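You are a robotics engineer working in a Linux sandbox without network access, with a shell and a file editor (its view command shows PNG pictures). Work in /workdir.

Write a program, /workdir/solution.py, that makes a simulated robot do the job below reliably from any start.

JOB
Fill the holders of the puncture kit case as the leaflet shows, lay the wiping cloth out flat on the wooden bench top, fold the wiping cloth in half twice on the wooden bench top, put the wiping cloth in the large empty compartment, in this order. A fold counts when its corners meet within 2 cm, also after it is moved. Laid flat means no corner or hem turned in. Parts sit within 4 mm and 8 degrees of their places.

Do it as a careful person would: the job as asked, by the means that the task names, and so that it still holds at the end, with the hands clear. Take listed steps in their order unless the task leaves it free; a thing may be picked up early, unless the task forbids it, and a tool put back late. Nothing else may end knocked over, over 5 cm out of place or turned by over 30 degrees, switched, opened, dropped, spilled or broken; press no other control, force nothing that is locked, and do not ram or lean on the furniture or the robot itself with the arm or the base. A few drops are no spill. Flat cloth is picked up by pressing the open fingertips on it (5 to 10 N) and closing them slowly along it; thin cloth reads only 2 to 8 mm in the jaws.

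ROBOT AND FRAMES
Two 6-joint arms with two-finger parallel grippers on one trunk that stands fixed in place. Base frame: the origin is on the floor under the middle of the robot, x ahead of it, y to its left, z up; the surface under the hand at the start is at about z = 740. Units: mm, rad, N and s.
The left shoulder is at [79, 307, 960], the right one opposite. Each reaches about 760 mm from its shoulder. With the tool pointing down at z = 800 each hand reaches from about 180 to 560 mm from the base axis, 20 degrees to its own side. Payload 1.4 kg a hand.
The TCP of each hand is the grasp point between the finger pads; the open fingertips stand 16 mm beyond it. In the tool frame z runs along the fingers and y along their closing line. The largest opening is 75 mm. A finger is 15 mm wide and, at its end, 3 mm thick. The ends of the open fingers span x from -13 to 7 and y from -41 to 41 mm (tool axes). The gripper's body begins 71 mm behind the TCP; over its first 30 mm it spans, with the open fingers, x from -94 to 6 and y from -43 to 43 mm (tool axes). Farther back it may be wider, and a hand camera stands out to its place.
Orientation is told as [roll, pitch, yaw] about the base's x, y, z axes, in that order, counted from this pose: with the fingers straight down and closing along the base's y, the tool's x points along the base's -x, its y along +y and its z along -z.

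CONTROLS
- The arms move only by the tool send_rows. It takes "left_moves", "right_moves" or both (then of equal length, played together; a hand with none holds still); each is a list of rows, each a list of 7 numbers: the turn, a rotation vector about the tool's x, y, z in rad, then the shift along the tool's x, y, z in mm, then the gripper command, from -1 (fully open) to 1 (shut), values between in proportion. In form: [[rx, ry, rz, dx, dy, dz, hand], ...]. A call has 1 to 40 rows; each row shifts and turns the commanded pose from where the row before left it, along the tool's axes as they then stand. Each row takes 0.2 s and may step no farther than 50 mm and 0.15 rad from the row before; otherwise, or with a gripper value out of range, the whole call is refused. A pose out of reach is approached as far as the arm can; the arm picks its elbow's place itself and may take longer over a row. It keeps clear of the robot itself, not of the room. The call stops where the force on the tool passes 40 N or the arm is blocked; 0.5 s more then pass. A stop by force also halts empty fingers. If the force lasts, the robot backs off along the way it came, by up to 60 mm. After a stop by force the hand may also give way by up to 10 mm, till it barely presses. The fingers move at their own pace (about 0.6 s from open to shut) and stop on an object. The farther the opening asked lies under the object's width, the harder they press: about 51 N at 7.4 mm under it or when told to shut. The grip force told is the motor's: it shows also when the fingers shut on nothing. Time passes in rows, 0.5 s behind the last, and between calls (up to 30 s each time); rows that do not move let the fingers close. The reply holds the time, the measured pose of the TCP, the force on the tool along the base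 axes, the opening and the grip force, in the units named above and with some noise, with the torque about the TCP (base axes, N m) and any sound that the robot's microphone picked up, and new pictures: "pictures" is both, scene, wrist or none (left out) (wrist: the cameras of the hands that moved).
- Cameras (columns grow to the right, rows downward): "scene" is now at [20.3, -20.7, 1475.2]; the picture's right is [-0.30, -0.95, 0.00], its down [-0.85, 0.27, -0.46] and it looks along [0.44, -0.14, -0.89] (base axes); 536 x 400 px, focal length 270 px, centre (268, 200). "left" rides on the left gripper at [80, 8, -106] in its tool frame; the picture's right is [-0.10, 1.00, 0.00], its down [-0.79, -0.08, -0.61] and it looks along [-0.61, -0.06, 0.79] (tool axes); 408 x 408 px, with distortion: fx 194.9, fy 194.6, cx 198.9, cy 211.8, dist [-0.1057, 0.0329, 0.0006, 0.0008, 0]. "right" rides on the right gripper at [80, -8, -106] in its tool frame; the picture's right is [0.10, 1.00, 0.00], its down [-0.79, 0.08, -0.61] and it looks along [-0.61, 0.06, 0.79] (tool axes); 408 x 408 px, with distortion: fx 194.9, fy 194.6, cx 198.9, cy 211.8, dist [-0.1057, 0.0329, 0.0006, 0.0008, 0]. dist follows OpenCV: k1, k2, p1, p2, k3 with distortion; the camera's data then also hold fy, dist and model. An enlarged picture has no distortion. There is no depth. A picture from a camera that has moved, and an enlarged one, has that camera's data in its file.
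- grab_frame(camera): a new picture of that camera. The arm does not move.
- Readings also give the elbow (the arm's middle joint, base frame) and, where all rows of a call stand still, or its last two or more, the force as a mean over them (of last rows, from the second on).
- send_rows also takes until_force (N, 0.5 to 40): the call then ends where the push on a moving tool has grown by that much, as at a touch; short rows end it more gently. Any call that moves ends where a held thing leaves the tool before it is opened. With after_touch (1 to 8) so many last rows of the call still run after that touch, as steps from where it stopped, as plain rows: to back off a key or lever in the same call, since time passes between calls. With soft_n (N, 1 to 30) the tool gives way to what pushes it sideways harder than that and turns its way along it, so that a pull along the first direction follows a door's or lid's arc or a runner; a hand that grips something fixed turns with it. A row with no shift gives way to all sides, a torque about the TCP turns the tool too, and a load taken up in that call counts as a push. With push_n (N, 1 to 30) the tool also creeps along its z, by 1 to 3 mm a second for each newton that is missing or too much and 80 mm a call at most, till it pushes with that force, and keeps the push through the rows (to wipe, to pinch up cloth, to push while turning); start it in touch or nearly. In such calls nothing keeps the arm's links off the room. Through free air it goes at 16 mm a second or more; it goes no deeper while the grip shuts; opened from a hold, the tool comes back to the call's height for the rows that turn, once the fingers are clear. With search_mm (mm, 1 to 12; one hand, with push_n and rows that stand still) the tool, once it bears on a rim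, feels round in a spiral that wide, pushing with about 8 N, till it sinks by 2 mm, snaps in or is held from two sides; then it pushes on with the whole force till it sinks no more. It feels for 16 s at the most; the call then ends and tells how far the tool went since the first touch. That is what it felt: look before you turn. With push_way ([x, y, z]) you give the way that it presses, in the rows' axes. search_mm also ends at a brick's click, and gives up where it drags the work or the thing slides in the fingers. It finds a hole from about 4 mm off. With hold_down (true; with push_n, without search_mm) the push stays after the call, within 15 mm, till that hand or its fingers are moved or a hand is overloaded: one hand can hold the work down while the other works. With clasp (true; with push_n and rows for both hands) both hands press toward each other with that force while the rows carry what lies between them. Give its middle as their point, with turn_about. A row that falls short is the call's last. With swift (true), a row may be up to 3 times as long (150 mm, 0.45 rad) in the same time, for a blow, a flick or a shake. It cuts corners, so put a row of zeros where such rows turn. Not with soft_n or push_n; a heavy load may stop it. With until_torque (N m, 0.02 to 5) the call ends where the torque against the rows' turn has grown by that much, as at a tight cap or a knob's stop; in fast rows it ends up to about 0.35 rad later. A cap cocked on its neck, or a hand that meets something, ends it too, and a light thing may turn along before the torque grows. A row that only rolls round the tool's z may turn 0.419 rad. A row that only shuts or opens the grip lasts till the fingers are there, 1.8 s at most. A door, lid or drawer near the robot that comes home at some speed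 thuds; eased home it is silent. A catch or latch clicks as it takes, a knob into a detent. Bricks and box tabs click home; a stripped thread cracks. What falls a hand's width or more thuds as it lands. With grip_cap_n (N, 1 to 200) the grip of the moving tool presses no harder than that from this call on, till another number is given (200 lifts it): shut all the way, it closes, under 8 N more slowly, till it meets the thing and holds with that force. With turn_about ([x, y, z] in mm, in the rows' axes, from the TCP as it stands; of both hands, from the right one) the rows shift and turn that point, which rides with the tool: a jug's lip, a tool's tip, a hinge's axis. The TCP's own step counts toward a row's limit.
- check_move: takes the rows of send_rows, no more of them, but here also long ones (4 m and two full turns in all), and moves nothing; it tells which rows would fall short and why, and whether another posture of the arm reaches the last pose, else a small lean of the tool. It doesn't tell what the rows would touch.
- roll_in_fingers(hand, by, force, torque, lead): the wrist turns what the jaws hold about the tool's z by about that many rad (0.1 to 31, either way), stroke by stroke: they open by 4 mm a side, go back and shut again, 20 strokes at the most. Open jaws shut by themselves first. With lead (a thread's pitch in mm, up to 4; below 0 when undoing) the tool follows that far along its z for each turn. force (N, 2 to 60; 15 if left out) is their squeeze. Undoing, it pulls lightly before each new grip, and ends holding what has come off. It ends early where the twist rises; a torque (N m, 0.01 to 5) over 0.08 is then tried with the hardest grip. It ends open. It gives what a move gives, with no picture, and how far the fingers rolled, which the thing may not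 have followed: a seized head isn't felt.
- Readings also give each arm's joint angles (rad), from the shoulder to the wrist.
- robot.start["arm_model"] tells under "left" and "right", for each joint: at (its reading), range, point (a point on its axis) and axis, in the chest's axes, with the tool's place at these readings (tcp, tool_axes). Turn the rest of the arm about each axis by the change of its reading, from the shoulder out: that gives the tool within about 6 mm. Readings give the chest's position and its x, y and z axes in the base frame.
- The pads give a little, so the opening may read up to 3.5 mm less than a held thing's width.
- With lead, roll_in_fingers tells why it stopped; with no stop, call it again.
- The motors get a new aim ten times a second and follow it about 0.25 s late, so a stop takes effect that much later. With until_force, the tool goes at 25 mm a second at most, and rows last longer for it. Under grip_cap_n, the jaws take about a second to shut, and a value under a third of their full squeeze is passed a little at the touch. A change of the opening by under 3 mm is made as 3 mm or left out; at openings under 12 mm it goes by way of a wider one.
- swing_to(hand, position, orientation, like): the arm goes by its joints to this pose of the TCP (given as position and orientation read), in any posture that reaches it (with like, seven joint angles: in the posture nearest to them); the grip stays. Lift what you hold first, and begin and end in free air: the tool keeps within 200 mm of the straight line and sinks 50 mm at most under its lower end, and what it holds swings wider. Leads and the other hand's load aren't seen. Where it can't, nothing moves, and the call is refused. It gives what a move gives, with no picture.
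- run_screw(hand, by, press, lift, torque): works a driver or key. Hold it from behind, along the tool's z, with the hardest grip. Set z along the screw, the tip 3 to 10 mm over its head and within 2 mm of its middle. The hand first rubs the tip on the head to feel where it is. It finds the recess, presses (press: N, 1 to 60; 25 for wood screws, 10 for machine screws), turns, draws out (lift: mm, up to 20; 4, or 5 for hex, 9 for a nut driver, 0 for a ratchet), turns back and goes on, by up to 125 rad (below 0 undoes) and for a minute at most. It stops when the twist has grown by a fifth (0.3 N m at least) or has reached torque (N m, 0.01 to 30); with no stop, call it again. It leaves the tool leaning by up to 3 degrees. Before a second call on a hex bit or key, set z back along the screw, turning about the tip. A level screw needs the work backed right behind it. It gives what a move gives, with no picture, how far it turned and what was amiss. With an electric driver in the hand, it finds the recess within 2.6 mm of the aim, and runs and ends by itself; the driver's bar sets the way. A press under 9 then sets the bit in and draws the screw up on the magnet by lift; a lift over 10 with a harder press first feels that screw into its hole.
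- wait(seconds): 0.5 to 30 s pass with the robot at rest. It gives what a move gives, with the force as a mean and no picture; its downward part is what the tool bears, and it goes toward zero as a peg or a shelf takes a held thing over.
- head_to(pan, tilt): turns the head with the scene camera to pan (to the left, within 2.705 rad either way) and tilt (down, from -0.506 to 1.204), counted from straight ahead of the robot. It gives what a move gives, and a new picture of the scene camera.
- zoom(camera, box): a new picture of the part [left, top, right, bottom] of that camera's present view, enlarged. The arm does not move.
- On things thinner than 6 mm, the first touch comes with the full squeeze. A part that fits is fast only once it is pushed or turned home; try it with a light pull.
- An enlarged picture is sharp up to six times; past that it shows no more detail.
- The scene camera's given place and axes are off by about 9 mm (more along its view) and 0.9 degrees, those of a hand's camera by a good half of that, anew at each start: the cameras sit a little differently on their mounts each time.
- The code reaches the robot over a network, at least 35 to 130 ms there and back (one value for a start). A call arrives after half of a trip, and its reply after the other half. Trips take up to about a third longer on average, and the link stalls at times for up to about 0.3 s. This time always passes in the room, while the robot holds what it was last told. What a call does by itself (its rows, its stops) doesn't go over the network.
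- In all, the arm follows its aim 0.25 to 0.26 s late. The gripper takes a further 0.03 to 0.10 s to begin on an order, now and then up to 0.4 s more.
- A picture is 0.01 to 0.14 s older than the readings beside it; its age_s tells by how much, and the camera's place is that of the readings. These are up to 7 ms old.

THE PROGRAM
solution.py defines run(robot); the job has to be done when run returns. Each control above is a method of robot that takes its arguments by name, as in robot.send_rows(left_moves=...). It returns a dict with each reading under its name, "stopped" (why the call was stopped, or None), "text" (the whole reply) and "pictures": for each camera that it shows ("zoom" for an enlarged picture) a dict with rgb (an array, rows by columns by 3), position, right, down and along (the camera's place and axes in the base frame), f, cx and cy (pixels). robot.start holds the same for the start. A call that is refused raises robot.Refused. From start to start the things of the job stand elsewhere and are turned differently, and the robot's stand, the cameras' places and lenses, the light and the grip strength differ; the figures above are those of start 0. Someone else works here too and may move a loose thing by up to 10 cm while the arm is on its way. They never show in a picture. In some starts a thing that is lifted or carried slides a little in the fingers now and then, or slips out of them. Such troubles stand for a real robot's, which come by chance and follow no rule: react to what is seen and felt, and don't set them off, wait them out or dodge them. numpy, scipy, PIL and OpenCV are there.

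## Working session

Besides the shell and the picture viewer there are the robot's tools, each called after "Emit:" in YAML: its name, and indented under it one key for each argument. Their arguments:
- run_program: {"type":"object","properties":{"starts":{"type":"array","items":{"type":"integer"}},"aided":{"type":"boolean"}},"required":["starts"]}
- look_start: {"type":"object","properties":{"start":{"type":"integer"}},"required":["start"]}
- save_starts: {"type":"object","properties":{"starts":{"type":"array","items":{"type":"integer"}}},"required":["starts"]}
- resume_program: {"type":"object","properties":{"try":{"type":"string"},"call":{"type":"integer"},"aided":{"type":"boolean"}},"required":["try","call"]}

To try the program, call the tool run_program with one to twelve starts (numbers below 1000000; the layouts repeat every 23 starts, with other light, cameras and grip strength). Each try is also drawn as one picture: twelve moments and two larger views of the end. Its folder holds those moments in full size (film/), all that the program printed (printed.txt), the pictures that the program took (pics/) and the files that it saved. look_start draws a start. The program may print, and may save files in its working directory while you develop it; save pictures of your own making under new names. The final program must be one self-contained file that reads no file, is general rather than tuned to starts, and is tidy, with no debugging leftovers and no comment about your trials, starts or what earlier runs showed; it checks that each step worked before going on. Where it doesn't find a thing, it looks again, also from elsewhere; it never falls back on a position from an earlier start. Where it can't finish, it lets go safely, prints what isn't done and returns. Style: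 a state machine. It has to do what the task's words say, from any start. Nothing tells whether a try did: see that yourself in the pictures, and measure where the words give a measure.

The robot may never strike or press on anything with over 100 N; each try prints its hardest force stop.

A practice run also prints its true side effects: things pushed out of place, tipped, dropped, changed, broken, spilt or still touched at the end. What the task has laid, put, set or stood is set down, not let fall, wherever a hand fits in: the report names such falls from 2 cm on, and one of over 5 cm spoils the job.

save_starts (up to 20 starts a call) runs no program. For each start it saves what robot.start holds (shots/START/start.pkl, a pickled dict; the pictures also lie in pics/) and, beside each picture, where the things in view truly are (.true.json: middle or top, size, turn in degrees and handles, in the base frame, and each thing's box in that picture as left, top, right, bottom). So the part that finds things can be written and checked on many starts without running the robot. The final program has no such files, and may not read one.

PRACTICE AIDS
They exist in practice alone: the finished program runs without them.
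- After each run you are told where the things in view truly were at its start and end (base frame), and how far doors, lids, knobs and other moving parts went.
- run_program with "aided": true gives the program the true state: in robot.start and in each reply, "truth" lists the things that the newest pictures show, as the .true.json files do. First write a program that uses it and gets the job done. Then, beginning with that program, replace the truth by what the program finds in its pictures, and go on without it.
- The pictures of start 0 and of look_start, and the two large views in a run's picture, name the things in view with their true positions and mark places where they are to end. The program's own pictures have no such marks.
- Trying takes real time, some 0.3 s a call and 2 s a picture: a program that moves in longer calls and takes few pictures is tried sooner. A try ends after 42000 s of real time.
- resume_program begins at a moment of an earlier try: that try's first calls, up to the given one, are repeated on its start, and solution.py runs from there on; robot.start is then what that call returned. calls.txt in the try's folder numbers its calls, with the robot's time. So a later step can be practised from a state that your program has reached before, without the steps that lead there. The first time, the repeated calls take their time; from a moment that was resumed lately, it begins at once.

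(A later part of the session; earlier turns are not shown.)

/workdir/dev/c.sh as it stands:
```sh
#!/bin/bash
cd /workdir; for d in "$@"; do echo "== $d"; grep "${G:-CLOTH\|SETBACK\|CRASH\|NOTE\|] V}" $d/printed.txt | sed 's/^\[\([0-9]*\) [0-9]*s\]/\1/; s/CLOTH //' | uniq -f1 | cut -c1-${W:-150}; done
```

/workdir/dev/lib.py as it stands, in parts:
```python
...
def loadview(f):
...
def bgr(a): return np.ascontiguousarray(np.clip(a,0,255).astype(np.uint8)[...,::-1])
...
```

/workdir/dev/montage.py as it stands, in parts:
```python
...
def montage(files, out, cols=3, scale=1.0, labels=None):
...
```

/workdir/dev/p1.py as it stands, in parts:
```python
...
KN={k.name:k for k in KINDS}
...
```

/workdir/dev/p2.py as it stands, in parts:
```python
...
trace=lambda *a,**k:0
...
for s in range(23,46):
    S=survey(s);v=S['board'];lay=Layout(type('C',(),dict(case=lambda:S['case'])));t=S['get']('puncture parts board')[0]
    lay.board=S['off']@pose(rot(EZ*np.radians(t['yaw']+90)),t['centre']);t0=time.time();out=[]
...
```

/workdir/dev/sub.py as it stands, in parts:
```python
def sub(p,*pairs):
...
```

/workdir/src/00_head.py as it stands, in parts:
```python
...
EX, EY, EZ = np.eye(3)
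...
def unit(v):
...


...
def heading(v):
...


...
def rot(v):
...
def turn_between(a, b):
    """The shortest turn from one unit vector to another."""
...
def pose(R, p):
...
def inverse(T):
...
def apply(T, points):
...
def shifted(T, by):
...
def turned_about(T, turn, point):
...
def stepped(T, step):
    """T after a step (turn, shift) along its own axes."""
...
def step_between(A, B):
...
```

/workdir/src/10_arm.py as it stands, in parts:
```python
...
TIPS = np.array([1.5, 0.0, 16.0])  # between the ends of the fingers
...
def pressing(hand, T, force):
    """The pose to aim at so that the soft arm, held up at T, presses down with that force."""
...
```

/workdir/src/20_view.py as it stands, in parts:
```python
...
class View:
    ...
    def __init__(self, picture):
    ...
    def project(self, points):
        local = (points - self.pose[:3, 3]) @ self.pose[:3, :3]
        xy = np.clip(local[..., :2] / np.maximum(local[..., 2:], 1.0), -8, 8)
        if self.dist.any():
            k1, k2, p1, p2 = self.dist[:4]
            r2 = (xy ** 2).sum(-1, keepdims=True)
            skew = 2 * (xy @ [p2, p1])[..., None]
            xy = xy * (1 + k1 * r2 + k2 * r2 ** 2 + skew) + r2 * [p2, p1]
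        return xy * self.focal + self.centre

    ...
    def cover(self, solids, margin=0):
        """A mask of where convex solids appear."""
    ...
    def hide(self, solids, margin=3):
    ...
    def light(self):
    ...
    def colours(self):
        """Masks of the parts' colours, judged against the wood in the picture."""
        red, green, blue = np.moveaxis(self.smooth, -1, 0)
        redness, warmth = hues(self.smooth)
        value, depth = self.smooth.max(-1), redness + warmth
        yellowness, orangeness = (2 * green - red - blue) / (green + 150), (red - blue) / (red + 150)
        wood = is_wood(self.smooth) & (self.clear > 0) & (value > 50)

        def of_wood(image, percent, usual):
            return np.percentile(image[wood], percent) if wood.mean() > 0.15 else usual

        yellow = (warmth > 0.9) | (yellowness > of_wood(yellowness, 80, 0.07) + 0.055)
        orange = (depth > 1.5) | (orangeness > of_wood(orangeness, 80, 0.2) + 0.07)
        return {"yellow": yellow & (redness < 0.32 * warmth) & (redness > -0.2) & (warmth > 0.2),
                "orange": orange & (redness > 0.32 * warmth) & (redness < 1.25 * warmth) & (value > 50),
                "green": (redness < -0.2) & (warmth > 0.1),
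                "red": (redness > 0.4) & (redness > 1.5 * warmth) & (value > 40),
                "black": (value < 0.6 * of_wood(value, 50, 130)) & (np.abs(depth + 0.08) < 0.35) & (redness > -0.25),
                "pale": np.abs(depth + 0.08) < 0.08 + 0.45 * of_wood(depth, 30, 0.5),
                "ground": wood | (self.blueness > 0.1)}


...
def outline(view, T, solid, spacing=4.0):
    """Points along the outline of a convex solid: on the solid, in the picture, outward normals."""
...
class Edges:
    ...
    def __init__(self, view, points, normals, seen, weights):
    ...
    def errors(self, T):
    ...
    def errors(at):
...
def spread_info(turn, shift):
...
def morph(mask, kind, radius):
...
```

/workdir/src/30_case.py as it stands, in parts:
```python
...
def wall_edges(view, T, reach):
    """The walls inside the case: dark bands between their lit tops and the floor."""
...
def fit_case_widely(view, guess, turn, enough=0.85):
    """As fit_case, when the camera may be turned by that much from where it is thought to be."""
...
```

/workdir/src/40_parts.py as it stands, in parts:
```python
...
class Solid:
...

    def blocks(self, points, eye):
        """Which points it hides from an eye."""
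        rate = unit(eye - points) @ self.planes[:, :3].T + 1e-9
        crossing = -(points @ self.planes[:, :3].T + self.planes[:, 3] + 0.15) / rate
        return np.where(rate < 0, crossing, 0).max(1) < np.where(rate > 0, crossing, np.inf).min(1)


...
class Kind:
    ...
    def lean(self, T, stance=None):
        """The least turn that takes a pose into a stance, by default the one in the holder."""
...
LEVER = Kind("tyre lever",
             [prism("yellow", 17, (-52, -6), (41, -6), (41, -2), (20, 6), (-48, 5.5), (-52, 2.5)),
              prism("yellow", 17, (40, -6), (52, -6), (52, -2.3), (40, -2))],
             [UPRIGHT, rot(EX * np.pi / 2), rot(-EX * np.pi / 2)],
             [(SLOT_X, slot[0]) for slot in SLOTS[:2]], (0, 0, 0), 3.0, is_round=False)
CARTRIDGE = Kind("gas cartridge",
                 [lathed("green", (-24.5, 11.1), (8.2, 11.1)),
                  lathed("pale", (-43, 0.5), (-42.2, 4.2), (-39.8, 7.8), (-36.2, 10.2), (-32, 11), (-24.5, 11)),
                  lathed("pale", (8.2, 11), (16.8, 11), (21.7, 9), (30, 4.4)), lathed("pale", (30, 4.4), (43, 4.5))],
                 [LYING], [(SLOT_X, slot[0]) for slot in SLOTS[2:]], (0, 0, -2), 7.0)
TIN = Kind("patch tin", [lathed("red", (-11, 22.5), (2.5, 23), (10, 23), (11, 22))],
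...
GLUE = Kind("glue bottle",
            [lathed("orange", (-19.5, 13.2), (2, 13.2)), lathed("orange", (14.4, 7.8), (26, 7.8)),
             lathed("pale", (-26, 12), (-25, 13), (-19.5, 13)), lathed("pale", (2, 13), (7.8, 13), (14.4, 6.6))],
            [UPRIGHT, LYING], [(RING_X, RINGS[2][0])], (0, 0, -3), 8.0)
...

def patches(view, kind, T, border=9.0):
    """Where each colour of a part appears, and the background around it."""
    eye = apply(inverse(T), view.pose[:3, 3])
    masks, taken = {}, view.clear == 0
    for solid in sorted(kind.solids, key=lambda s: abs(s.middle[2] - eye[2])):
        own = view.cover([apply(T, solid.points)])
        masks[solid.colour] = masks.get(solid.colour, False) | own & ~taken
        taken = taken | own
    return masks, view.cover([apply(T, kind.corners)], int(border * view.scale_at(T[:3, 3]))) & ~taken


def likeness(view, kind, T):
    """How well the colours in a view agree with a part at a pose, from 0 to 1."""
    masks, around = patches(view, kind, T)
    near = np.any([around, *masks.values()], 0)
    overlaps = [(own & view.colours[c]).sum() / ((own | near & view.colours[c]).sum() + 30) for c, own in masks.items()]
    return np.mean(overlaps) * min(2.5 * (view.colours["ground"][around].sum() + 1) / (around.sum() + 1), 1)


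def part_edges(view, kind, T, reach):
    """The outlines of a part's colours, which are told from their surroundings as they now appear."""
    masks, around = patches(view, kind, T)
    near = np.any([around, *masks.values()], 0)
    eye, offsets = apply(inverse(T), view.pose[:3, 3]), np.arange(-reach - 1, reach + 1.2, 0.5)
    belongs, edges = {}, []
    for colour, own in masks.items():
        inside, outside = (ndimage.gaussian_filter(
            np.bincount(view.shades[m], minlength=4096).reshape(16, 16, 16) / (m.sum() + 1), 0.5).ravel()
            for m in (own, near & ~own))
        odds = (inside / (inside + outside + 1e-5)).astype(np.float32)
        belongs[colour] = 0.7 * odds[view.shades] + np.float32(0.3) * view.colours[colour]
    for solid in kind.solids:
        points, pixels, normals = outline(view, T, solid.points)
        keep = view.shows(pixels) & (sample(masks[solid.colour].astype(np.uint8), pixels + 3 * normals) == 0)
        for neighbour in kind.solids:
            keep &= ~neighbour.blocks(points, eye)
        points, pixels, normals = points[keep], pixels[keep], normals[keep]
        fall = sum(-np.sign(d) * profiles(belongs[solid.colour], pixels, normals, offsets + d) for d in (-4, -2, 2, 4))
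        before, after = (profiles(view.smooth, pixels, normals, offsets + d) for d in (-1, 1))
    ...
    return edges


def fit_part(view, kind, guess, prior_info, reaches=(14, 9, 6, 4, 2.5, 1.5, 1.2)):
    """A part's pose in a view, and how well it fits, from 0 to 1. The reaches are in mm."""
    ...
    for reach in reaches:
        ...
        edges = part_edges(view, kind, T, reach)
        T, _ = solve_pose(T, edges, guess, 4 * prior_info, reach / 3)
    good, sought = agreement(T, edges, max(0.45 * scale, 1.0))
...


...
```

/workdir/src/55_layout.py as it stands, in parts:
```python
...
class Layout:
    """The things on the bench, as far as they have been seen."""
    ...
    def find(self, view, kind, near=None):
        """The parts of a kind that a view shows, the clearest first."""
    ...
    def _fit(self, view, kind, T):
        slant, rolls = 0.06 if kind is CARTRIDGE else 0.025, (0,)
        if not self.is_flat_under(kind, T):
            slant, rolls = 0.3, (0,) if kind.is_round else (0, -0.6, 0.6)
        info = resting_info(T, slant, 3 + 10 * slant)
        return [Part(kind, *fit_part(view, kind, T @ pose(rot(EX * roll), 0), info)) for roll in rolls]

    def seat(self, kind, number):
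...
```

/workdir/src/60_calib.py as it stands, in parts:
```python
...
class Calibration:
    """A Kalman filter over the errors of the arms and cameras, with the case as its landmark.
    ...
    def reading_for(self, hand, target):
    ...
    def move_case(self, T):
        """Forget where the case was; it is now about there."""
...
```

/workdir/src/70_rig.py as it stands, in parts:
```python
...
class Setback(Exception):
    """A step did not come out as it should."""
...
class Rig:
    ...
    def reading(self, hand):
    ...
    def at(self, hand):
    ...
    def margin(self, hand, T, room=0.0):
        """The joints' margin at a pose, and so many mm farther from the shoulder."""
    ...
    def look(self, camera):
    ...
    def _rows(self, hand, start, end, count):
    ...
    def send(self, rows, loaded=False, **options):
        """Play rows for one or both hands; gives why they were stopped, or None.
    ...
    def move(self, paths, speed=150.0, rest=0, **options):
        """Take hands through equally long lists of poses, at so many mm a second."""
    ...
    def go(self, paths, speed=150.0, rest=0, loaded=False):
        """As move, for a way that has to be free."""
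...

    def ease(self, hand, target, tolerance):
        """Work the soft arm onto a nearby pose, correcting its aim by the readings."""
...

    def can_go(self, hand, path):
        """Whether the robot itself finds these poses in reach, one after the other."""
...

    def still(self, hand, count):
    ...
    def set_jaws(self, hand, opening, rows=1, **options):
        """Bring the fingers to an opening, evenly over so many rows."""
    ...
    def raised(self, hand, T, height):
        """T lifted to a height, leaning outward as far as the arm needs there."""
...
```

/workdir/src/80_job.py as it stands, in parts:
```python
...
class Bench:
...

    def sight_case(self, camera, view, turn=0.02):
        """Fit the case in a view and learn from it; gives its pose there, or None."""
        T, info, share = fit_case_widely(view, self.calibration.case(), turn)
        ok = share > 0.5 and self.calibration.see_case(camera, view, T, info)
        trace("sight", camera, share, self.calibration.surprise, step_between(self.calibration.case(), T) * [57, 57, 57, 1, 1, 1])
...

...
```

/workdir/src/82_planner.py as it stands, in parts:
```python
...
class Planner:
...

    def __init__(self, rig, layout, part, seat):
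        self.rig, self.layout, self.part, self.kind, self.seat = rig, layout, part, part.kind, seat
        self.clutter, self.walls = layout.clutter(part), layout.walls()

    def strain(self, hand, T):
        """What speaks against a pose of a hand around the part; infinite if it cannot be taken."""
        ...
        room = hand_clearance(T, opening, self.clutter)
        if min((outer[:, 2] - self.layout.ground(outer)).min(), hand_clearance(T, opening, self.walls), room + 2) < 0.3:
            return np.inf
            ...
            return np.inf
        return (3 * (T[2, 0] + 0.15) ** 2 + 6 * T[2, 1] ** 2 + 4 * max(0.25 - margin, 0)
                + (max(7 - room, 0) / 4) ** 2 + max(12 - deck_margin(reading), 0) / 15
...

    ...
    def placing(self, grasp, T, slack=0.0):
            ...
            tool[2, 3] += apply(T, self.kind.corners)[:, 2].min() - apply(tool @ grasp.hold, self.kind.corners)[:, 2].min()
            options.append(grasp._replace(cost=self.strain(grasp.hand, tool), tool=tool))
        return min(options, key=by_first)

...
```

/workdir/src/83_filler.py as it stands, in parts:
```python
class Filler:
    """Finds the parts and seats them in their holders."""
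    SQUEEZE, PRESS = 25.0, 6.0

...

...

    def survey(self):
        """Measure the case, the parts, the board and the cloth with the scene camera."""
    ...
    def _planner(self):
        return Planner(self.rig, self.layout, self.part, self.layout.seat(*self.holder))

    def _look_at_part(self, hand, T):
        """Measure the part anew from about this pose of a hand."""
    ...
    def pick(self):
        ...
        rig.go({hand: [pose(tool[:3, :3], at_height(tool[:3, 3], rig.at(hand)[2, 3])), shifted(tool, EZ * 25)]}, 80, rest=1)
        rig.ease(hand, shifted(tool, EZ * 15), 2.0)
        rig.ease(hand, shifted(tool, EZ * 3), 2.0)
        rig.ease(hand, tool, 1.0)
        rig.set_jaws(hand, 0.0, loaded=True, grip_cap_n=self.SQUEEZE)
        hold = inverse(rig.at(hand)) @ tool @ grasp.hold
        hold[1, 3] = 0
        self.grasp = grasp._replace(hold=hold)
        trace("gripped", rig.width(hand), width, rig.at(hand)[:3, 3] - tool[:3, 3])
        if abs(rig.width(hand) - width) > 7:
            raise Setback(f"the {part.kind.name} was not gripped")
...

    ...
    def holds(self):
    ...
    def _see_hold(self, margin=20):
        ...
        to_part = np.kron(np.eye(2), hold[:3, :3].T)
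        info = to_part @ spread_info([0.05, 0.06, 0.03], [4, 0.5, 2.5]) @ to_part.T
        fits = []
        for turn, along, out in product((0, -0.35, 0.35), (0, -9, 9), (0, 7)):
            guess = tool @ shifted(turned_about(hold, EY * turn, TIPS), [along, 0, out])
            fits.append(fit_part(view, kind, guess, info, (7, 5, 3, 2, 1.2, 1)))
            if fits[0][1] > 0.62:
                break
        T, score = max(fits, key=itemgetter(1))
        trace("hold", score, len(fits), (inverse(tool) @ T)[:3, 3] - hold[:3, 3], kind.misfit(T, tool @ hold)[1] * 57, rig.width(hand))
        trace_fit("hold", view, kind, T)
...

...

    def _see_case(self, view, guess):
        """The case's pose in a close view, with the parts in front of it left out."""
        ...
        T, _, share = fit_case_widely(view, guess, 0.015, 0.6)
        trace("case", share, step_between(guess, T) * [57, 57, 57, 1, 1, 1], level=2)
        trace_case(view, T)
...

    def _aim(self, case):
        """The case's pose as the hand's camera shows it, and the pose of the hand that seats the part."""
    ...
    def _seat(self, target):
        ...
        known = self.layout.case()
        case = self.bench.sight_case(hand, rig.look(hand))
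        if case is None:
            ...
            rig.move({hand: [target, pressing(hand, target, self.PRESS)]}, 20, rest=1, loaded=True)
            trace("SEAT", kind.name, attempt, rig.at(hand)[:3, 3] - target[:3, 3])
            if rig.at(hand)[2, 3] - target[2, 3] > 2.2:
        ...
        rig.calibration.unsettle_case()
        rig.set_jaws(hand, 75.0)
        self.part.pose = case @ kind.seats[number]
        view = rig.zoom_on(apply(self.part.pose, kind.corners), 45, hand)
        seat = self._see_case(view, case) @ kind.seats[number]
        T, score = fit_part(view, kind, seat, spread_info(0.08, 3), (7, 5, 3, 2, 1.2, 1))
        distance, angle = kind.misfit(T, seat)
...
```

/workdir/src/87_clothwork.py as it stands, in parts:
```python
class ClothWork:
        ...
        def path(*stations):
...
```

```bash
cd /workdir && G='SETBACK\|CRASH\|NOTE\|SEA\|CHECK\|DONE' W=125 dev/c.sh runs/028*
```

```text
== runs/028_start21
48 SETBACK there is no way to grip the tyre lever
== runs/028_start7
78 SEAT tyre lever 0 [-1.25  1.19 -0.34]
83 CHECK tyre lever 0.92 [0.03 1.57 0.15] 1.07 ([0, 2, 0], 0, 0)
116 SEAT tyre lever 0 [-0.27  0.9   7.93]
117 NOTE send_rows {'the left tool went since the first touch': '[0.8, -0.2, -0.3]'}
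117 SEARCHED [-1.21 -1.01  7.89]
126 SEAT tyre lever 1 [-3.16  1.86  0.61]
131 CHECK tyre lever 0.91 [-0.02 -0.92 -0.97] 2.59 ([-1, -1, 0], 0, 0)
167 SEAT gas cartridge 0 [-2.9  -0.28 -0.7 ]
172 CHECK gas cartridge 0.71 [-2.55 -0.53 -1.53] 0.08 ([-1, -1, 0], 1, 0)
211 SETBACK the gas cartridge cannot be placed as it is held
253 SEAT gas cartridge 0 [ 0.55 -1.53 -1.39]
258 CHECK gas cartridge 0.71 [ 1.71 -0.71  1.19] 3.4 ([4, -1, 2], 45, -3)
277 SETBACK the case is not where it was seen
== runs/028_start9
68 SEAT tyre lever 0 [1.73 0.92 3.19]
69 NOTE send_rows {'the right tool went since the first touch': '[0.1, 0.3, -1.8]'}
69 SEARCHED [1.78 1.31 1.37]
74 CHECK tyre lever 0.97 [0.37 0.86 0.09] 3.25 ([0, 1, 0], 0, 1)
82 SETBACK there is no way to grip the tyre lever
```

```bash
cd /workdir && grep -v ' lag ' runs/028_start7/printed.txt | awk -F'[][ ]+' '{n=($2=="~")?$3:$2} n>=101&&n<=116 || n>=203&&n<=211&&!/ease/ || n>=253&&n<=258|| n>=275&&n<=277' | cut -c1-135; grep -v ' lag ' runs/028_start9/printed.txt | grep -B4 -m1 SETBACK | cut -c1-200;  grep -v ' lag ' runs/028_start21/printed.txt | grep -B3 -m1 SETBACK | cut -c1-200;grep -m1 survey runs/028_start21/printed.txt
```

```text
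[102 128s] sight left 0.83 2.15 [ 0.23  0.07 -0.1  -1.   -0.7  -0.58]
  ~[102 128s] ease [ -7.41  35.54  14.6  -39.93  12.45  -3.75] [ -1.69  -0.19 -20.13]
  ~[103 130s] ease [ 2.08 -2.79 -0.62  0.76 -6.72  1.62] [ 0.28 -0.39  1.48]
[104 130s] hold 0.86 1 [ 0.25 -0.02  1.49] 2.75 17.2
  ~[104 130s] case 0.84 [-0.3   0.05 -0.06  0.01 -0.87 -0.18]
  ~[104 130s] ease [  11.56   55.15 -102.12   84.37  -36.13    5.5 ] [ 0.63 -1.18 -0.74]
  ~[105 131s] ease [ 4.65  3.22 -8.8   4.72 -9.59  2.58] [ 1.17 -0.18  0.69]
  ~[106 132s] ease [ 1.27 -3.96  5.32 -4.08 -4.43 -0.71] [-0.04 -0.19  0.6 ]
  ~[106 132s] ease [  1.27  -0.3    8.45 -10.86  -4.43  -0.71] [-0.03 -0.21 -1.91]
  ~[107 133s] ease [ -1.18  -2.4   11.85 -12.89   2.02  -2.22] [-0.22 -0.2  -1.81]
  ~[108 134s] ease [ -0.76  -2.07  11.19 -12.62   1.99  -1.79] [-0.02 -0.1  -1.81]
  ~[109 135s] ease [-0.54  6.4  -8.72  4.66  0.83 -3.1 ] [ 0.17 -0.49 -0.91]
  ~[110 136s] ease [-0.57  8.64 -9.68  5.74  0.57  0.6 ] [-0.13 -0.09 -1.71]
  ~[111 137s] ease [  0.55  -2.54  10.07 -11.06   1.96  -1.48] [ 0.48  0.3  -1.31]
  ~[112 138s] ease [-0.12 -0.96  7.92 -8.95  0.65 -2.26] [-0.03  0.   -1.51]
  ~[113 139s] ease [ 1.47  2.43  0.68 -2.4  -0.8  -0.92] [ 0.37  0.4  -1.31]
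  ~[114 140s] ease [ 0.14  2.96 -0.34 -1.97 -0.86 -0.26] [-0.03 -0.1  -1.31]
  ~[115 141s] ease [-0.21  4.2  -3.19  1.04  0.63 -0.76] [-0.03  0.01 -1.21]
[115 141s] over [0.03 0.   8.73]
[116 143s] SEAT tyre lever 0 [-0.27  0.9   7.93]
  ~[203 272s] fits gas cartridge [0.69 0.38]
[203 272s] look gas cartridge 0.69 [ 0.13  0.4  -3.35] 0.01 0.0
[203 272s] GRASP gas cartridge left 2.41 yaw -2.09 tilt 0.48 sway 0.0
[208 279s] gripped 21.1 22.2 [-1.64  0.74 -4.5 ]
[211 281s] hold 0.56 18 [ 1.58  0.06 -1.32] 0.54 21.1
[211 281s] PLACE inf []
[211 281s] SETBACK the gas cartridge cannot be placed as it is held
[253 341s] SEAT gas cartridge 0 [ 0.55 -1.53 -1.39]
  ~[258 346s] case 0.55 [-0.02 -0.09 -0.3  -0.98 -1.45  0.43]
[258 346s] CHECK gas cartridge 0.71 [ 1.71 -0.71  1.19] 3.4 ([4, -1, 2], 45, -3)
[275 369s] hold 0.88 1 [-0.4  -0.06 -0.52] 0.56 45.6
[275 369s] PLACE 0.44 []
[277 372s] sight left 0.44 0.03 [-0.11 -0.11 -0.27 -1.17 -2.25  0.4 ]
[277 372s] SETBACK the case is not where it was seen
  ~[80 112s] board 2.78 [325.98  20.2  749.  ]
[80 112s] survey [('ver', 324, -216, 0.88), ('ver', 343, 106, 0.85), ('dge', 522, 47, 0.66), ('dge', 357, -46, 0.55), ('tin', 269, -30, 0.76), ('key', 459, -45, 0.54), ('tle', 242, 163, 0.78)] False
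  ~[82 120s] fits tyre lever [0.72 0.71 0.7  0.69 0.62]
[82 120s] look tyre lever 0.72 [-7.43 -5.99 -7.22] 3.08 0.74
[82 120s] SETBACK there is no way to grip the tyre lever
  ~[48 64s] fits tyre lever [0.23 0.17 0.2  0.17 0.17]
  ~[48 64s] fits tyre lever [0.58 0.47 0.39 0.42 0.42]
[48 64s] look tyre lever 0.58 [-6.36  4.57  1.53] 3.14 1.57
[48 64s] SETBACK there is no way to grip the tyre lever
[44 49s] survey [('ver', 312, 178, 0.88), ('ver', 313, 50, 0.85), ('dge', 338, 0, 0.66), ('dge', 313, 94, 0.62), ('key', 198, 100, 0.72), ('tle', 226, 148, 0.66)] False
```

```bash
cd /workdir && cat > dev/fits.py <<'E'
# fits.py size cols files...
exec(open('/workdir/dev/p1.py').read())
size,cols=int(sys.argv[1]),int(sys.argv[2]);ims=[];L=[]
for f in sys.argv[3:]:
    v,r=loadview(f);v.clear=r[0].astype(np.float32);im=bgr(v.rgb);T=r[-1]
    im[morph(r[0],cv2.MORPH_GRADIENT,1)]=(0,255,0)
    k=size/max(im.shape[:2]);im=cv2.resize(im,None,fx=k,fy=k,interpolation=cv2.INTER_AREA)
    E=part_edges(v,KN[r[1]],T,3) if len(r)==3 else [wall_edges(v,T,2)]
    for e in E:
        for p,er in zip(v.project(apply(T,e.points)),e.errors(T)):
            q=((p+.5)*k).astype(int);im[q[1],q[0]]=(255,0,255) if abs(er)<1.2 else (0,0,255)
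    ims.append(im);L.append(f.split('start')[1][:-4])
montage(ims,'/workdir/tmp/m.png',cols,1,L)
E
python3 dev/fits.py 330 4 runs/028_start9/0082_look.pkl runs/028_start21/0048_look.pkl runs/028_start7/0104_hold.pkl runs/028_start7/0104_case.pkl runs/028_start7/0211_hold.pkl runs/028_start7/0258_check.pkl runs/028_start7/0258_case.pkl runs/028_start7/0275_hold.pkl
```

```text
(no output)
```

View /workdir/tmp/m.png

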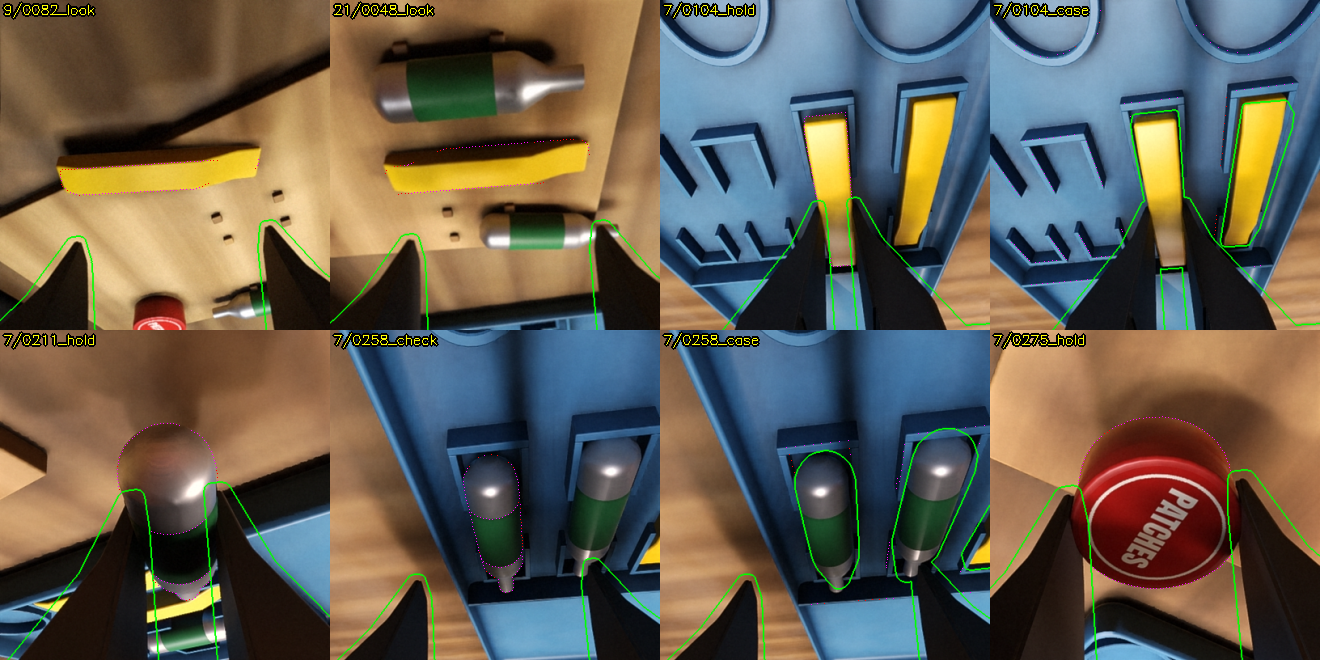

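```bash
cd /workdir && python3 - <<'E'
import sys;sys.path.insert(0,'/workdir/dev')
from sub import *
f='/workdir/src/40_parts.py'
sub(f,('''    def blocks(self''','''    def top(self, T):
        """The corners of its faces that look upward."""
        planes = self.planes[self.planes[:, :3] @ T[2, :3] > 0.4]
        return self.points[(np.abs(self.points @ planes[:, :3].T + planes[:, 3]) < 0.01).any(1)]

    def blocks(self'''),
('''def patches(view, kind, T, border=9.0):''','''def showing(view, kind, T):
    """The corners of what shows of each solid: a lever's sides are often lost in their own shade."""
    whole = {solid: solid.points for solid in kind.solids}
    if kind.is_round:
        return whole
    tops = {solid: solid.top(T) for solid in kind.solids}
    body, top = (view.cover([apply(T, p) for p in shape.values()]) & (view.clear > 0) for shape in (whole, tops))
    if not top.any() or not (body & ~top).any():
        return whole
    return whole if np.median(view.light[body & ~top]) > 0.35 * np.median(view.light[top]) else tops


def patches(view, shapes, T, border=9.0):'''),
('''    for solid in sorted(kind.solids, key=lambda s: abs(s.middle[2] - eye[2])):
        own = view.cover([apply(T, solid.points)])''','''    for solid in sorted(shapes, key=lambda s: abs(s.middle[2] - eye[2])):
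        own = view.cover([apply(T, shapes[solid])])'''),
('view.cover([apply(T, kind.corners)], int(border','view.cover([apply(T, p) for p in shapes.values()], int(border'),
('''    masks, around = patches(view, kind, T)
    near = np.any([around, *masks.values()], 0)
    overlaps''','''    masks, around = patches(view, showing(view, kind, T), T)
    around &= ~view.cover([apply(T, solid.points) for solid in kind.solids])
    near = np.any([around, *masks.values()], 0)
    overlaps'''),
('''    masks, around = patches(view, kind, T)
''','''    shapes = showing(view, kind, T)
    masks, around = patches(view, shapes, T)
'''),('outline(view, T, solid.points)','outline(view, T, shapes[solid])'),
('guess, 4 * prior_info','guess, 12 * prior_info'),('(0, 0, -2), 7.0)','(0, 0, -2), 5.5)'),('(0, 0, 0), 3.0, is_round','(0, 0, 0), 2.5, is_round'))
sub('/workdir/src/20_view.py',('''        skew = 2''','''        skew = 2'''),('''"ground": wood | (self.blueness > 0.1)''','''"ground": (warmth > 0.1) & (redness < 0.1 + warmth) & (depth < 1.6) | (self.blueness > 0.1)'''))
f='/workdir/src/82_planner.py'
sub(f,('def strain(self, hand, T):','def strain(self, hand, T, least=0.3):'),('room + 2) < 0.3','room + 2) < least'),
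('3 * (T[2, 0] + 0.15) ** 2','3 * T[2, 0] ** 2'),('self.strain(grasp.hand, tool), tool=tool)','self.strain(grasp.hand, tool, self.least), tool=tool)'),
('''    def __init__(self, rig, layout, part, seat):
''','''    def __init__(self, rig, layout, part, seat, held):
        self.least = -2.5 if held else 0.3  # the room asked for the fingers as they set the part down
'''))
f='/workdir/src/70_rig.py'
s=open(f).read();a=s.index('    def ease(');b=s.index('    def can_go')
s=s[:a]+'''    def ease(self, hand, target, tolerance, step=50.0):
        """Work the soft arm onto a nearby pose, correcting its aim by the readings.

        It sinks by a step at most at a time, and only while it is about over the pose.
        """
        goal = self.calibration.reading_for(hand, target)
        for _ in range(16):
            now = self.reading(hand)
            turn, way = step_between(now, goal)[:3], goal[:3, 3] - now[:3, 3]
            aside = np.linalg.norm(np.r_[way[:2], turn * 30])
            trace("ease", way, aside, level=2)
            if aside < tolerance and abs(way[2]) < 0.8 + tolerance:
                return
            way[2] = max(way[2], -step * min(tolerance / aside, 1) ** 2)
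            count = int(np.linalg.norm(np.r_[way / 10, turn / 0.1])) + 1
            aim = shifted(stepped(self.aim[hand], np.r_[turn, 0, 0, 0]), way)
            stopped = self.send({hand: self._rows(hand, self.aim[hand], aim, count) + self.still(hand, 1)}, loaded=True)
            if stopped or np.linalg.norm(self.aim[hand][:3, 3] - self.reading(hand)[:3, 3]) > 10:
                return

'''+s[b:];open(f,'w').write(s)
f='/workdir/src/83_filler.py'
sub(f,('self.layout.seat(*self.holder))\n\n    def _look','self.layout.seat(*self.holder), self.holds())\n\n    def _look'),
('''        rig.ease(hand, shifted(tool, EZ * 15), 2.0)
        rig.ease(hand, shifted(tool, EZ * 3), 2.0)
        rig.ease(hand, tool, 1.0)
''','''        rig.ease(hand, shifted(tool, EZ * 5), 2.0, 12.0)
        rig.ease(hand, tool, 0.7, 3.0)
'''),('''        hold[1, 3] = 0
''','''        hold[1, 3] = 0
        if abs(hold[2, 1]) < 0.1:
            hold = turned_about(hold, turn_between(hold[:3, 1], EY * np.sign(hold[1, 1])), hold[:3, 3])
'''),
('''        info = to_part @ spread_info([0.05, 0.06, 0.03], [4, 0.5, 2.5]) @ to_part.T
        fits = []
        for turn, along, out in product((0, -0.35, 0.35), (0, -9, 9), (0, 7)):
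            guess = tool @ shifted(turned_about(hold, EY * turn, TIPS), [along, 0, out])
            fits.append(fit_part(view, kind, guess, info, (7, 5, 3, 2, 1.2, 1)))
            if fits[0][1] > 0.62:
                break
''','''        info = to_part @ spread_info([0.012, 0.012, 0.02], [1.2, 0.6, 0.8]) @ to_part.T
        fits = [fit_part(view, kind, tool @ hold, info, CLOSE[1:])]
        for turn, along, out in product((0, -0.35, 0.35), (0, -9, 9), (0, 7)):
            slid = tool @ shifted(turned_about(hold, EY * turn, TIPS), [along, 0, out])
            T, score = fit_part(view, kind, slid, info / 60, CLOSE)
            fits.append((T, score - 0.09))
            if fits[0][1] > 0.6:
                break
'''),('''fit_part(view, kind, seat, spread_info(0.08, 3), (7, 5, 3, 2, 1.2, 1))''','fit_part(view, kind, seat, spread_info(0.08, 3), CLOSE)'),
('trace("hold", score, len(fits),','trace("hold", score, fits[0][1],'))
s=open(f).read();a=s.index('    def _see_case(');b=s.index('        trace("case", share')
s=s[:a]+'''    def _without_parts(self, view):
        view = copy(view)
        view.clear = view.clear.copy()
        view.hide([apply(self.layout.seat(*holder), holder[0].corners) for holder in self.seated]
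                  + [apply(self.part.pose, self.part.kind.corners)], 2)
        return view

    def _see_case(self, view, guess):
        """The case's pose in a close view."""
        view = self._without_parts(view)
        T, _, share = fit_case_widely(view, guess, 0.015, 0.6)
'''+s[b:]
a=s.index('        case = self.bench.sight_case(hand, rig.look');b=s.index('            trace("SEAT"')
s=s[:a]+'''        self.part.pose = rig.at(hand) @ self.grasp.hold
        case = self.bench.sight_case(hand, self._without_parts(rig.look(hand)), least=0.35)
        if case is None:
            raise Setback("the case is not where it was seen")
        target = case @ inverse(known) @ target
        for attempt in range(4):
            rig.move({hand: [shifted(target, EZ * 13)]}, 60, rest=1)
            case, target = self._aim(case)
            rig.ease(hand, shifted(target, EZ * 2), 0.5, 2.0)
            trace("over", rig.at(hand)[:3, 3] - target[:3, 3])
            rig.move({hand: [pressing(hand, target, self.PRESS)]}, 30, rest=1, loaded=True)
'''+s[b:]
s=s.replace('''        rig.set_jaws(hand, 75.0)
''','''        above = rig.raised(hand, target, target[2, 3] + 50 + 15 * (kind is GLUE))
        ahead = shifted(above, unit(above[:3, 0] * [-1, -1, 0]) * 35)
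        rig.jaws[hand] = 75.0
        rig.go({hand: [ahead if rig.margin(hand, ahead) > 0.05 else above]}, rest=1)
''').replace("SQUEEZE, PRESS = 25.0, 6.0","SQUEEZE, PRESS = 25.0, 4.0")
open(f,'w').write(s)
sub('/workdir/src/40_parts.py',('def fit_part(view, kind, guess, prior_info, reaches=(14, 9, 6, 4, 2.5, 1.5, 1.2)):','WIDE, CLOSE = (14, 9, 6, 4, 2.5, 1.5, 1.2), (7, 4, 3, 2, 1.2, 1)\n\n\ndef fit_part(view, kind, guess, prior_info, reaches=WIDE):'))
sub('/workdir/src/80_job.py',('turn=0.02):','turn=0.02, least=0.5):'),('share > 0.5 and','share > least and'))
sub('/workdir/src/55_layout.py',('0.06 if kind is CARTRIDGE else 0.025','0.08 if kind is CARTRIDGE else 0.03'),('3 + 10 * slant','5 + 10 * slant'),('slant, rolls = 0.3,','slant, rolls = 0.45,'))
E
dev/build.sh dev/x.py dev/e9.py; python3 dev/p2.py | tr '\n' ' ' | sed "s/lever yaw/L/g; s/'//g"
cat > tmp/b.py <<'E'
exec(open('/workdir/dev/p1.py').read())
for f,s in (('runs/028_start9/0082_look.pkl',32),('runs/028_start21/0048_look.pkl',44)):
    S=survey(s);cal=Calibration({});cal.move_case(S['case']);lay=Layout(cal);t=S['get']('puncture parts board')[0]
    lay.board=S['off']@pose(rot(EZ*np.radians(t['yaw']+90)),t['centre'])
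    v,r=loadview(f);v.clear=r[0].astype(np.float32)
    for p in lay.find(v,LEVER): print(p.place,heading(p.pose[:3,0])*57.3,LEVER.lean(p.pose))
E
python3 tmp/b.py
```

```text
23 2s [L 4 tilt 22/10] 29 2s [L 3 tilt 2/18] 32 2s [MISS ridge 507, e key yaw 0 tilt 0/29] 34 2s [L 178 tilt 10/12] 35 1s [L -179 tilt 0/0, ottle yaw -179 tilt 90/90] 38 2s [MISS lever 372, FALSE lever 0.95] 39 2s [FALSE e key 0.48] 40 1s [L -179 tilt 0/0] 41 1s [L -2 tilt 14/27] 43 2s [L -179 tilt 4/9, L -176 tilt 0/0] 44 1s [L 179 tilt 0/0, MISS h tin 172, MISS e key 194] tyre lever [0.78 1.8  6.99 0.71 0.91 0.98] gas cartridge [0.28 2.12 4.48 0.59 0.63 0.74] patch tin [0.31 1.52 3.2  0.69 0.78 0.85] spoke key [0.44 2.21 5.24 0.56 0.69 0.75] glue bottle [1.14 2.69 7.06 0.62 0.67 0.9 ]   ~[0 0s] fits tyre lever [0.76 0.72 0.7  0.68 0.63]
[339.63 104.95 750.9 ] -29.155615211486595 [-0.27  0.1   0.  ]
  ~[0 0s] fits tyre lever [0.2  0.16 0.2  0.16 0.16]
  ~[0 0s] fits tyre lever [0.7  0.59 0.51 0.44 0.42]
[307.47  50.36 751.18] -5.393744253604392 [0. 0. 0.]
```

Emit:
run_program:
  starts: [0,7,9,12,18,21]
  aided: true

```text
start 0: the program ran to its end; ended at 192 s after 130 calls; force stops 0; side effects: pk lever is still touched; picture: runs/029_start0/film.png
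truly, at the start (base frame, mm): puncture kit case middle [422.0, -237.0, 751.0], turned -80.0 degrees; tyre lever middle [430.0, 115.0, 754.0], turned -154.0 degrees; tyre lever middle [375.0, 1.0, 755.0], turned -99.0 degrees; gas cartridge middle [381.0, 44.0, 760.0], turned -99.0 degrees; gas cartridge middle [368.0, -45.0, 760.0], turned -99.0 degrees; patch tin middle [240.0, -18.0, 760.0], turned -99.0 degrees; spoke key middle [251.0, 51.0, 757.0], turned -99.0 degrees; glue bottle middle [305.0, 110.0, 775.0], turned -87.0 degrees; wiping cloth middle [620.0, 58.0, 755.0], its own corners [[685.0, 81.0, 741.0], [686.0, 8.0, 741.0], [523.0, 1.0, 743.0], [595.0, 186.0, 741.0]], 31% lying open; large empty compartment top [516.0, -221.0, 744.0], turned -80.0 degrees; torch middle [439.0, 594.0, 970.0], turned 1.0 degrees; puncture parts board middle [319.0, 31.0, 746.0], turned -99.0 degrees
truly, at the end (base frame, mm): puncture kit case middle [422.0, -237.0, 751.0], turned -80.0 degrees; tyre lever middle [430.0, 115.0, 755.0], turned -154.0 degrees; tyre lever middle [347.0, -180.0, 750.0], turned -81.0 degrees; gas cartridge middle [381.0, 44.0, 760.0], turned -99.0 degrees; gas cartridge middle [368.0, -45.0, 760.0], turned -99.0 degrees; patch tin middle [240.0, -18.0, 760.0], turned -99.0 degrees; spoke key middle [251.0, 51.0, 757.0], turned -99.0 degrees; glue bottle middle [305.0, 110.0, 775.0], turned -87.0 degrees; wiping cloth middle [620.0, 58.0, 755.0], its own corners [[685.0, 81.0, 741.0], [686.0, 8.0, 741.0], [523.0, 1.0, 743.0], [595.0, 186.0, 741.0]], 31% lying open; wooden bench top top [590.0, -400.0, 740.0], turned -90.0 degrees; large empty compartment top [516.0, -221.0, 744.0], turned -80.0 degrees; puncture parts board middle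 [319.0, 31.0, 746.0], turned -99.0 degrees; torch middle [439.0, 594.0, 970.0], turned 1.0 degrees

start 7: the program ran to its end; ended at 481 s after 362 calls; force stops 0; side effects: none; picture: runs/029_start7/film.png
truly, at the start (base frame, mm): puncture kit case middle [450.0, -86.0, 751.0], turned -94.0 degrees; tyre lever middle [369.0, 239.0, 755.0], turned -90.0 degrees; tyre lever middle [370.0, 149.0, 755.0], turned -90.0 degrees; gas cartridge middle [370.0, 193.0, 760.0], turned -90.0 degrees; gas cartridge middle [370.0, 103.0, 760.0], turned -90.0 degrees; patch tin middle [240.0, 110.0, 760.0], turned -90.0 degrees; spoke key middle [240.0, 180.0, 757.0], turned -90.0 degrees; glue bottle middle [265.0, 233.0, 775.0], turned 167.0 degrees; wiping cloth middle [622.0, 235.0, 752.0], its own corners [[654.0, 244.0, 743.0], [671.0, 186.0, 741.0], [503.0, 199.0, 743.0], [598.0, 364.0, 742.0]], 33% lying open; wooden bench top top [590.0, -250.0, 740.0], turned -90.0 degrees; large empty compartment top [546.0, -92.0, 744.0], turned -94.0 degrees; puncture parts board middle [310.0, 171.0, 746.0], turned -90.0 degrees
truly, at the end (base frame, mm): puncture kit case middle [451.0, -88.0, 751.0], turned -93.0 degrees; tyre lever middle [387.0, -62.0, 750.0], turned -94.0 degrees; tyre lever middle [388.0, -15.0, 750.0], turned -93.0 degrees; gas cartridge middle [381.0, -154.0, 755.0], turned -93.0 degrees; gas cartridge middle [383.0, -107.0, 755.0], turned -92.0 degrees; patch tin middle [297.0, -19.0, 755.0], turned -89.0 degrees; spoke key middle [278.0, -63.0, 760.0], turned -126.0 degrees; glue bottle middle [265.0, 233.0, 775.0], turned 167.0 degrees; wiping cloth middle [622.0, 235.0, 752.0], its own corners [[654.0, 244.0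, 743.0], [671.0, 186.0, 741.0], [503.0, 199.0, 743.0], [598.0, 364.0, 742.0]], 33% lying open; wooden bench top top [590.0, -250.0, 740.0], turned -90.0 degrees; large empty compartment top [547.0, -93.0, 744.0], turned -93.0 degrees; puncture parts board middle [310.0, 171.0, 746.0], turned -90.0 degrees

start 9: the program ran to its end; ended at 638 s after 466 calls; force stops 0; side effects: none; picture: runs/029_start9/film.png
truly, at the start (base frame, mm): puncture kit case middle [404.0, -262.0, 751.0], turned -75.0 degrees; tyre lever middle [338.0, 110.0, 755.0], turned -113.0 degrees; tyre lever middle [380.0, 3.0, 755.0], turned -90.0 degrees; gas cartridge middle [520.0, 53.0, 751.0], turned -37.0 degrees; gas cartridge middle [355.0, -43.0, 760.0], turned 90.0 degrees; patch tin middle [266.0, -28.0, 760.0], turned -91.0 degrees; spoke key middle [451.0, -41.0, 755.0], turned -16.0 degrees; glue bottle middle [238.0, 167.0, 753.0], turned 0.0 degrees; wiping cloth middle [643.0, 116.0, 757.0], its own corners [[665.0, 154.0, 741.0], [726.0, 106.0, 741.0], [583.0, 24.0, 742.0], [556.0, 221.0, 741.0]], 31% lying open; wooden bench top top [590.0, -400.0, 740.0], turned -90.0 degrees; large empty compartment top [497.0, -237.0, 744.0], turned -75.0 degrees; puncture parts board middle [320.0, 25.0, 746.0], turned -90.0 degrees
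truly, at the end (base frame, mm): puncture kit case middle [402.0, -264.0, 751.0], turned -74.0 degrees; tyre lever middle [332.0, -260.0, 750.0], turned -74.0 degrees; tyre lever middle [320.0, -216.0, 750.0], turned -75.0 degrees; gas cartridge middle [344.0, -304.0, 755.0], turned 105.0 degrees; gas cartridge middle [358.0, -347.0, 755.0], turned -74.0 degrees; patch tin middle [233.0, -248.0, 759.0], turned -85.0 degrees; spoke key middle [264.0, -318.0, 760.0], turned -121.0 degrees; glue bottle middle [269.0, -372.0, 770.0], turned 9.0 degrees; wiping cloth middle [643.0, 116.0, 757.0], its own corners [[665.0, 154.0, 741.0], [726.0, 106.0, 741.0], [583.0, 24.0, 742.0], [556.0, 221.0, 741.0]], 31% lying open; wooden bench top top [590.0, -400.0, 740.0], turned -90.0 degrees; large empty compartment top [494.0, -238.0, 744.0], turned -74.0 degrees; torch middle [439.0, 594.0, 970.0], turned 1.0 degrees

start 12: the program ran to its end; ended at 595 s after 441 calls; force stops 0; side effects: none; picture: runs/029_start12/film.png
truly, at the start (base frame, mm): puncture kit case middle [449.0, -153.0, 751.0], turned -73.0 degrees; tyre lever middle [380.0, 193.0, 755.0], turned -90.0 degrees; tyre lever middle [380.0, 103.0, 755.0], turned -90.0 degrees; gas cartridge middle [380.0, 147.0, 760.0], turned -90.0 degrees; gas cartridge middle [380.0, 57.0, 760.0], turned -90.0 degrees; patch tin middle [250.0, 64.0, 760.0], turned -90.0 degrees; spoke key middle [250.0, 134.0, 757.0], turned -90.0 degrees; glue bottle middle [257.0, 246.0, 753.0], turned 180.0 degrees; wiping cloth middle [610.0, 206.0, 755.0], its own corners [[632.0, 230.0, 741.0], [674.0, 159.0, 741.0], [527.0, 148.0, 743.0], [554.0, 328.0, 741.0]], 30% lying open; wooden bench top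 top [590.0, -300.0, 740.0], turned -90.0 degrees; large empty compartment top [541.0, -125.0, 744.0], turned -73.0 degrees; puncture parts board middle [320.0, 125.0, 746.0], turned -90.0 degrees
truly, at the end (base frame, mm): puncture kit case middle [449.0, -153.0, 751.0], turned -73.0 degrees; tyre lever middle [367.0, -104.0, 750.0], turned -73.0 degrees; tyre lever middle [382.0, -151.0, 753.0], turned -73.0 degrees; gas cartridge middle [392.0, -194.0, 755.0], turned -74.0 degrees; gas cartridge middle [405.0, -238.0, 755.0], turned -73.0 degrees; patch tin middle [277.0, -145.0, 762.0], turned -130.0 degrees; spoke key middle [300.0, -208.0, 757.0], turned -147.0 degrees; glue bottle middle [317.0, -265.0, 770.0], turned -16.0 degrees; wiping cloth middle [610.0, 206.0, 755.0], its own corners [[632.0, 230.0, 741.0], [674.0, 159.0, 741.0], [527.0, 148.0, 743.0], [554.0, 328.0, 741.0]], 30% lying open; wooden bench top top [590.0, -300.0, 740.0], turned -90.0 degrees; large empty compartment top [541.0, -125.0, 744.0], turned -73.0 degrees; puncture parts board middle [320.0, 125.0, 746.0], turned -90.0 degrees; torch middle [439.0, 694.0, 970.0], turned 1.0 degrees

start 18: the program ran to its end; ended at 653 s after 477 calls; force stops 0; side effects: none; picture: runs/029_start18/film.png
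truly, at the start (base frame, mm): puncture kit case middle [446.0, -235.0, 751.0], turned 96.0 degrees; tyre lever middle [417.0, 121.0, 751.0], turned -80.0 degrees; tyre lever middle [401.0, -4.0, 755.0], turned -90.0 degrees; gas cartridge middle [401.0, 40.0, 760.0], turned -90.0 degrees; gas cartridge middle [416.0, -50.0, 760.0], turned -89.0 degrees; patch tin middle [280.0, -66.0, 760.0], turned 153.0 degrees; spoke key middle [314.0, 18.0, 757.0], turned -87.0 degrees; glue bottle middle [291.0, 154.0, 753.0], turned 1.0 degrees; wiping cloth middle [609.0, 126.0, 755.0], its own corners [[681.0, 136.0, 741.0], [662.0, 65.0, 741.0], [499.0, 109.0, 743.0], [626.0, 236.0, 727.0]], 30% lying open; wooden bench top top [590.0, -400.0, 740.0], turned -90.0 degrees; large empty compartment top [350.0, -246.0, 744.0], turned 96.0 degrees; puncture parts board middle [341.0, 18.0, 746.0], turned -90.0 degrees
truly, at the end (base frame, mm): puncture kit case middle [444.0, -235.0, 751.0], turned 96.0 degrees; tyre lever middle [513.0, -252.0, 750.0], turned 96.0 degrees; tyre lever middle [507.0, -298.0, 753.0], turned -86.0 degrees; gas cartridge middle [508.0, -206.0, 755.0], turned 96.0 degrees; gas cartridge middle [503.0, -159.0, 755.0], turned 96.0 degrees; patch tin middle [322.0, -265.0, 755.0], turned 110.0 degrees; spoke key middle [314.0, 18.0, 757.0], turned -87.0 degrees; glue bottle middle [291.0, 154.0, 753.0], turned 1.0 degrees; wiping cloth middle [609.0, 126.0, 755.0], its own corners [[681.0, 136.0, 741.0], [662.0, 65.0, 741.0], [499.0, 109.0, 743.0], [626.0, 236.0, 727.0]], 30% lying open; large empty compartment top [349.0, -246.0, 744.0], turned 96.0 degrees; puncture parts board middle [341.0, 18.0, 746.0], turned -90.0 degrees; torch middle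 [439.0, 594.0, 970.0], turned 1.0 degrees

start 21: the program ran to its end; ended at 610 s after 407 calls; force stops 0; side effects: none; picture: runs/029_start21/film.png
truly, at the start (base frame, mm): puncture kit case middle [356.0, -215.0, 751.0], turned -87.0 degrees; tyre lever middle [309.0, 179.0, 754.0], turned 17.0 degrees; tyre lever middle [309.0, 54.0, 755.0], turned -95.0 degrees; gas cartridge middle [313.0, 97.0, 760.0], turned -95.0 degrees; gas cartridge middle [338.0, 3.0, 760.0], turned -101.0 degrees; patch tin middle [177.0, 26.0, 760.0], turned -95.0 degrees; spoke key middle [198.0, 103.0, 757.0], turned 41.0 degrees; glue bottle middle [225.0, 152.0, 775.0], turned -173.0 degrees; wiping cloth middle [576.0, 206.0, 759.0], its own corners [[622.0, 229.0, 741.0], [639.0, 157.0, 741.0], [488.0, 156.0, 744.0], [541.0, 276.0, 692.0]], 26% lying open; wooden bench top top [540.0, -350.0, 740.0], turned -90.0 degrees; large empty compartment top [452.0, -210.0, 744.0], turned -87.0 degrees; puncture parts board middle [251.0, 80.0, 746.0], turned -95.0 degrees
truly, at the end (base frame, mm): puncture kit case middle [351.0, -203.0, 751.0], turned -91.0 degrees; tyre lever middle [284.0, -180.0, 750.0], turned -92.0 degrees; tyre lever middle [290.0, -134.0, 753.0], turned -89.0 degrees; gas cartridge middle [286.0, -226.0, 755.0], turned -91.0 degrees; gas cartridge middle [286.0, -271.0, 757.0], turned -91.0 degrees; patch tin middle [180.0, 28.0, 760.0], turned -95.0 degrees; spoke key middle [198.0, 103.0, 757.0], turned 41.0 degrees; glue bottle middle [225.0, 152.0, 775.0], turned -173.0 degrees; wiping cloth middle [576.0, 206.0, 759.0], its own corners [[622.0, 229.0, 741.0], [639.0, 157.0, 741.0], [488.0, 156.0, 744.0], [541.0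, 276.0, 692.0]], 26% lying open; wooden bench top top [540.0, -350.0, 740.0], turned -90.0 degrees; large empty compartment top [447.0, -204.0, 744.0], turned -91.0 degrees; puncture parts board middle [251.0, 81.0, 746.0], turned -95.0 degrees
```

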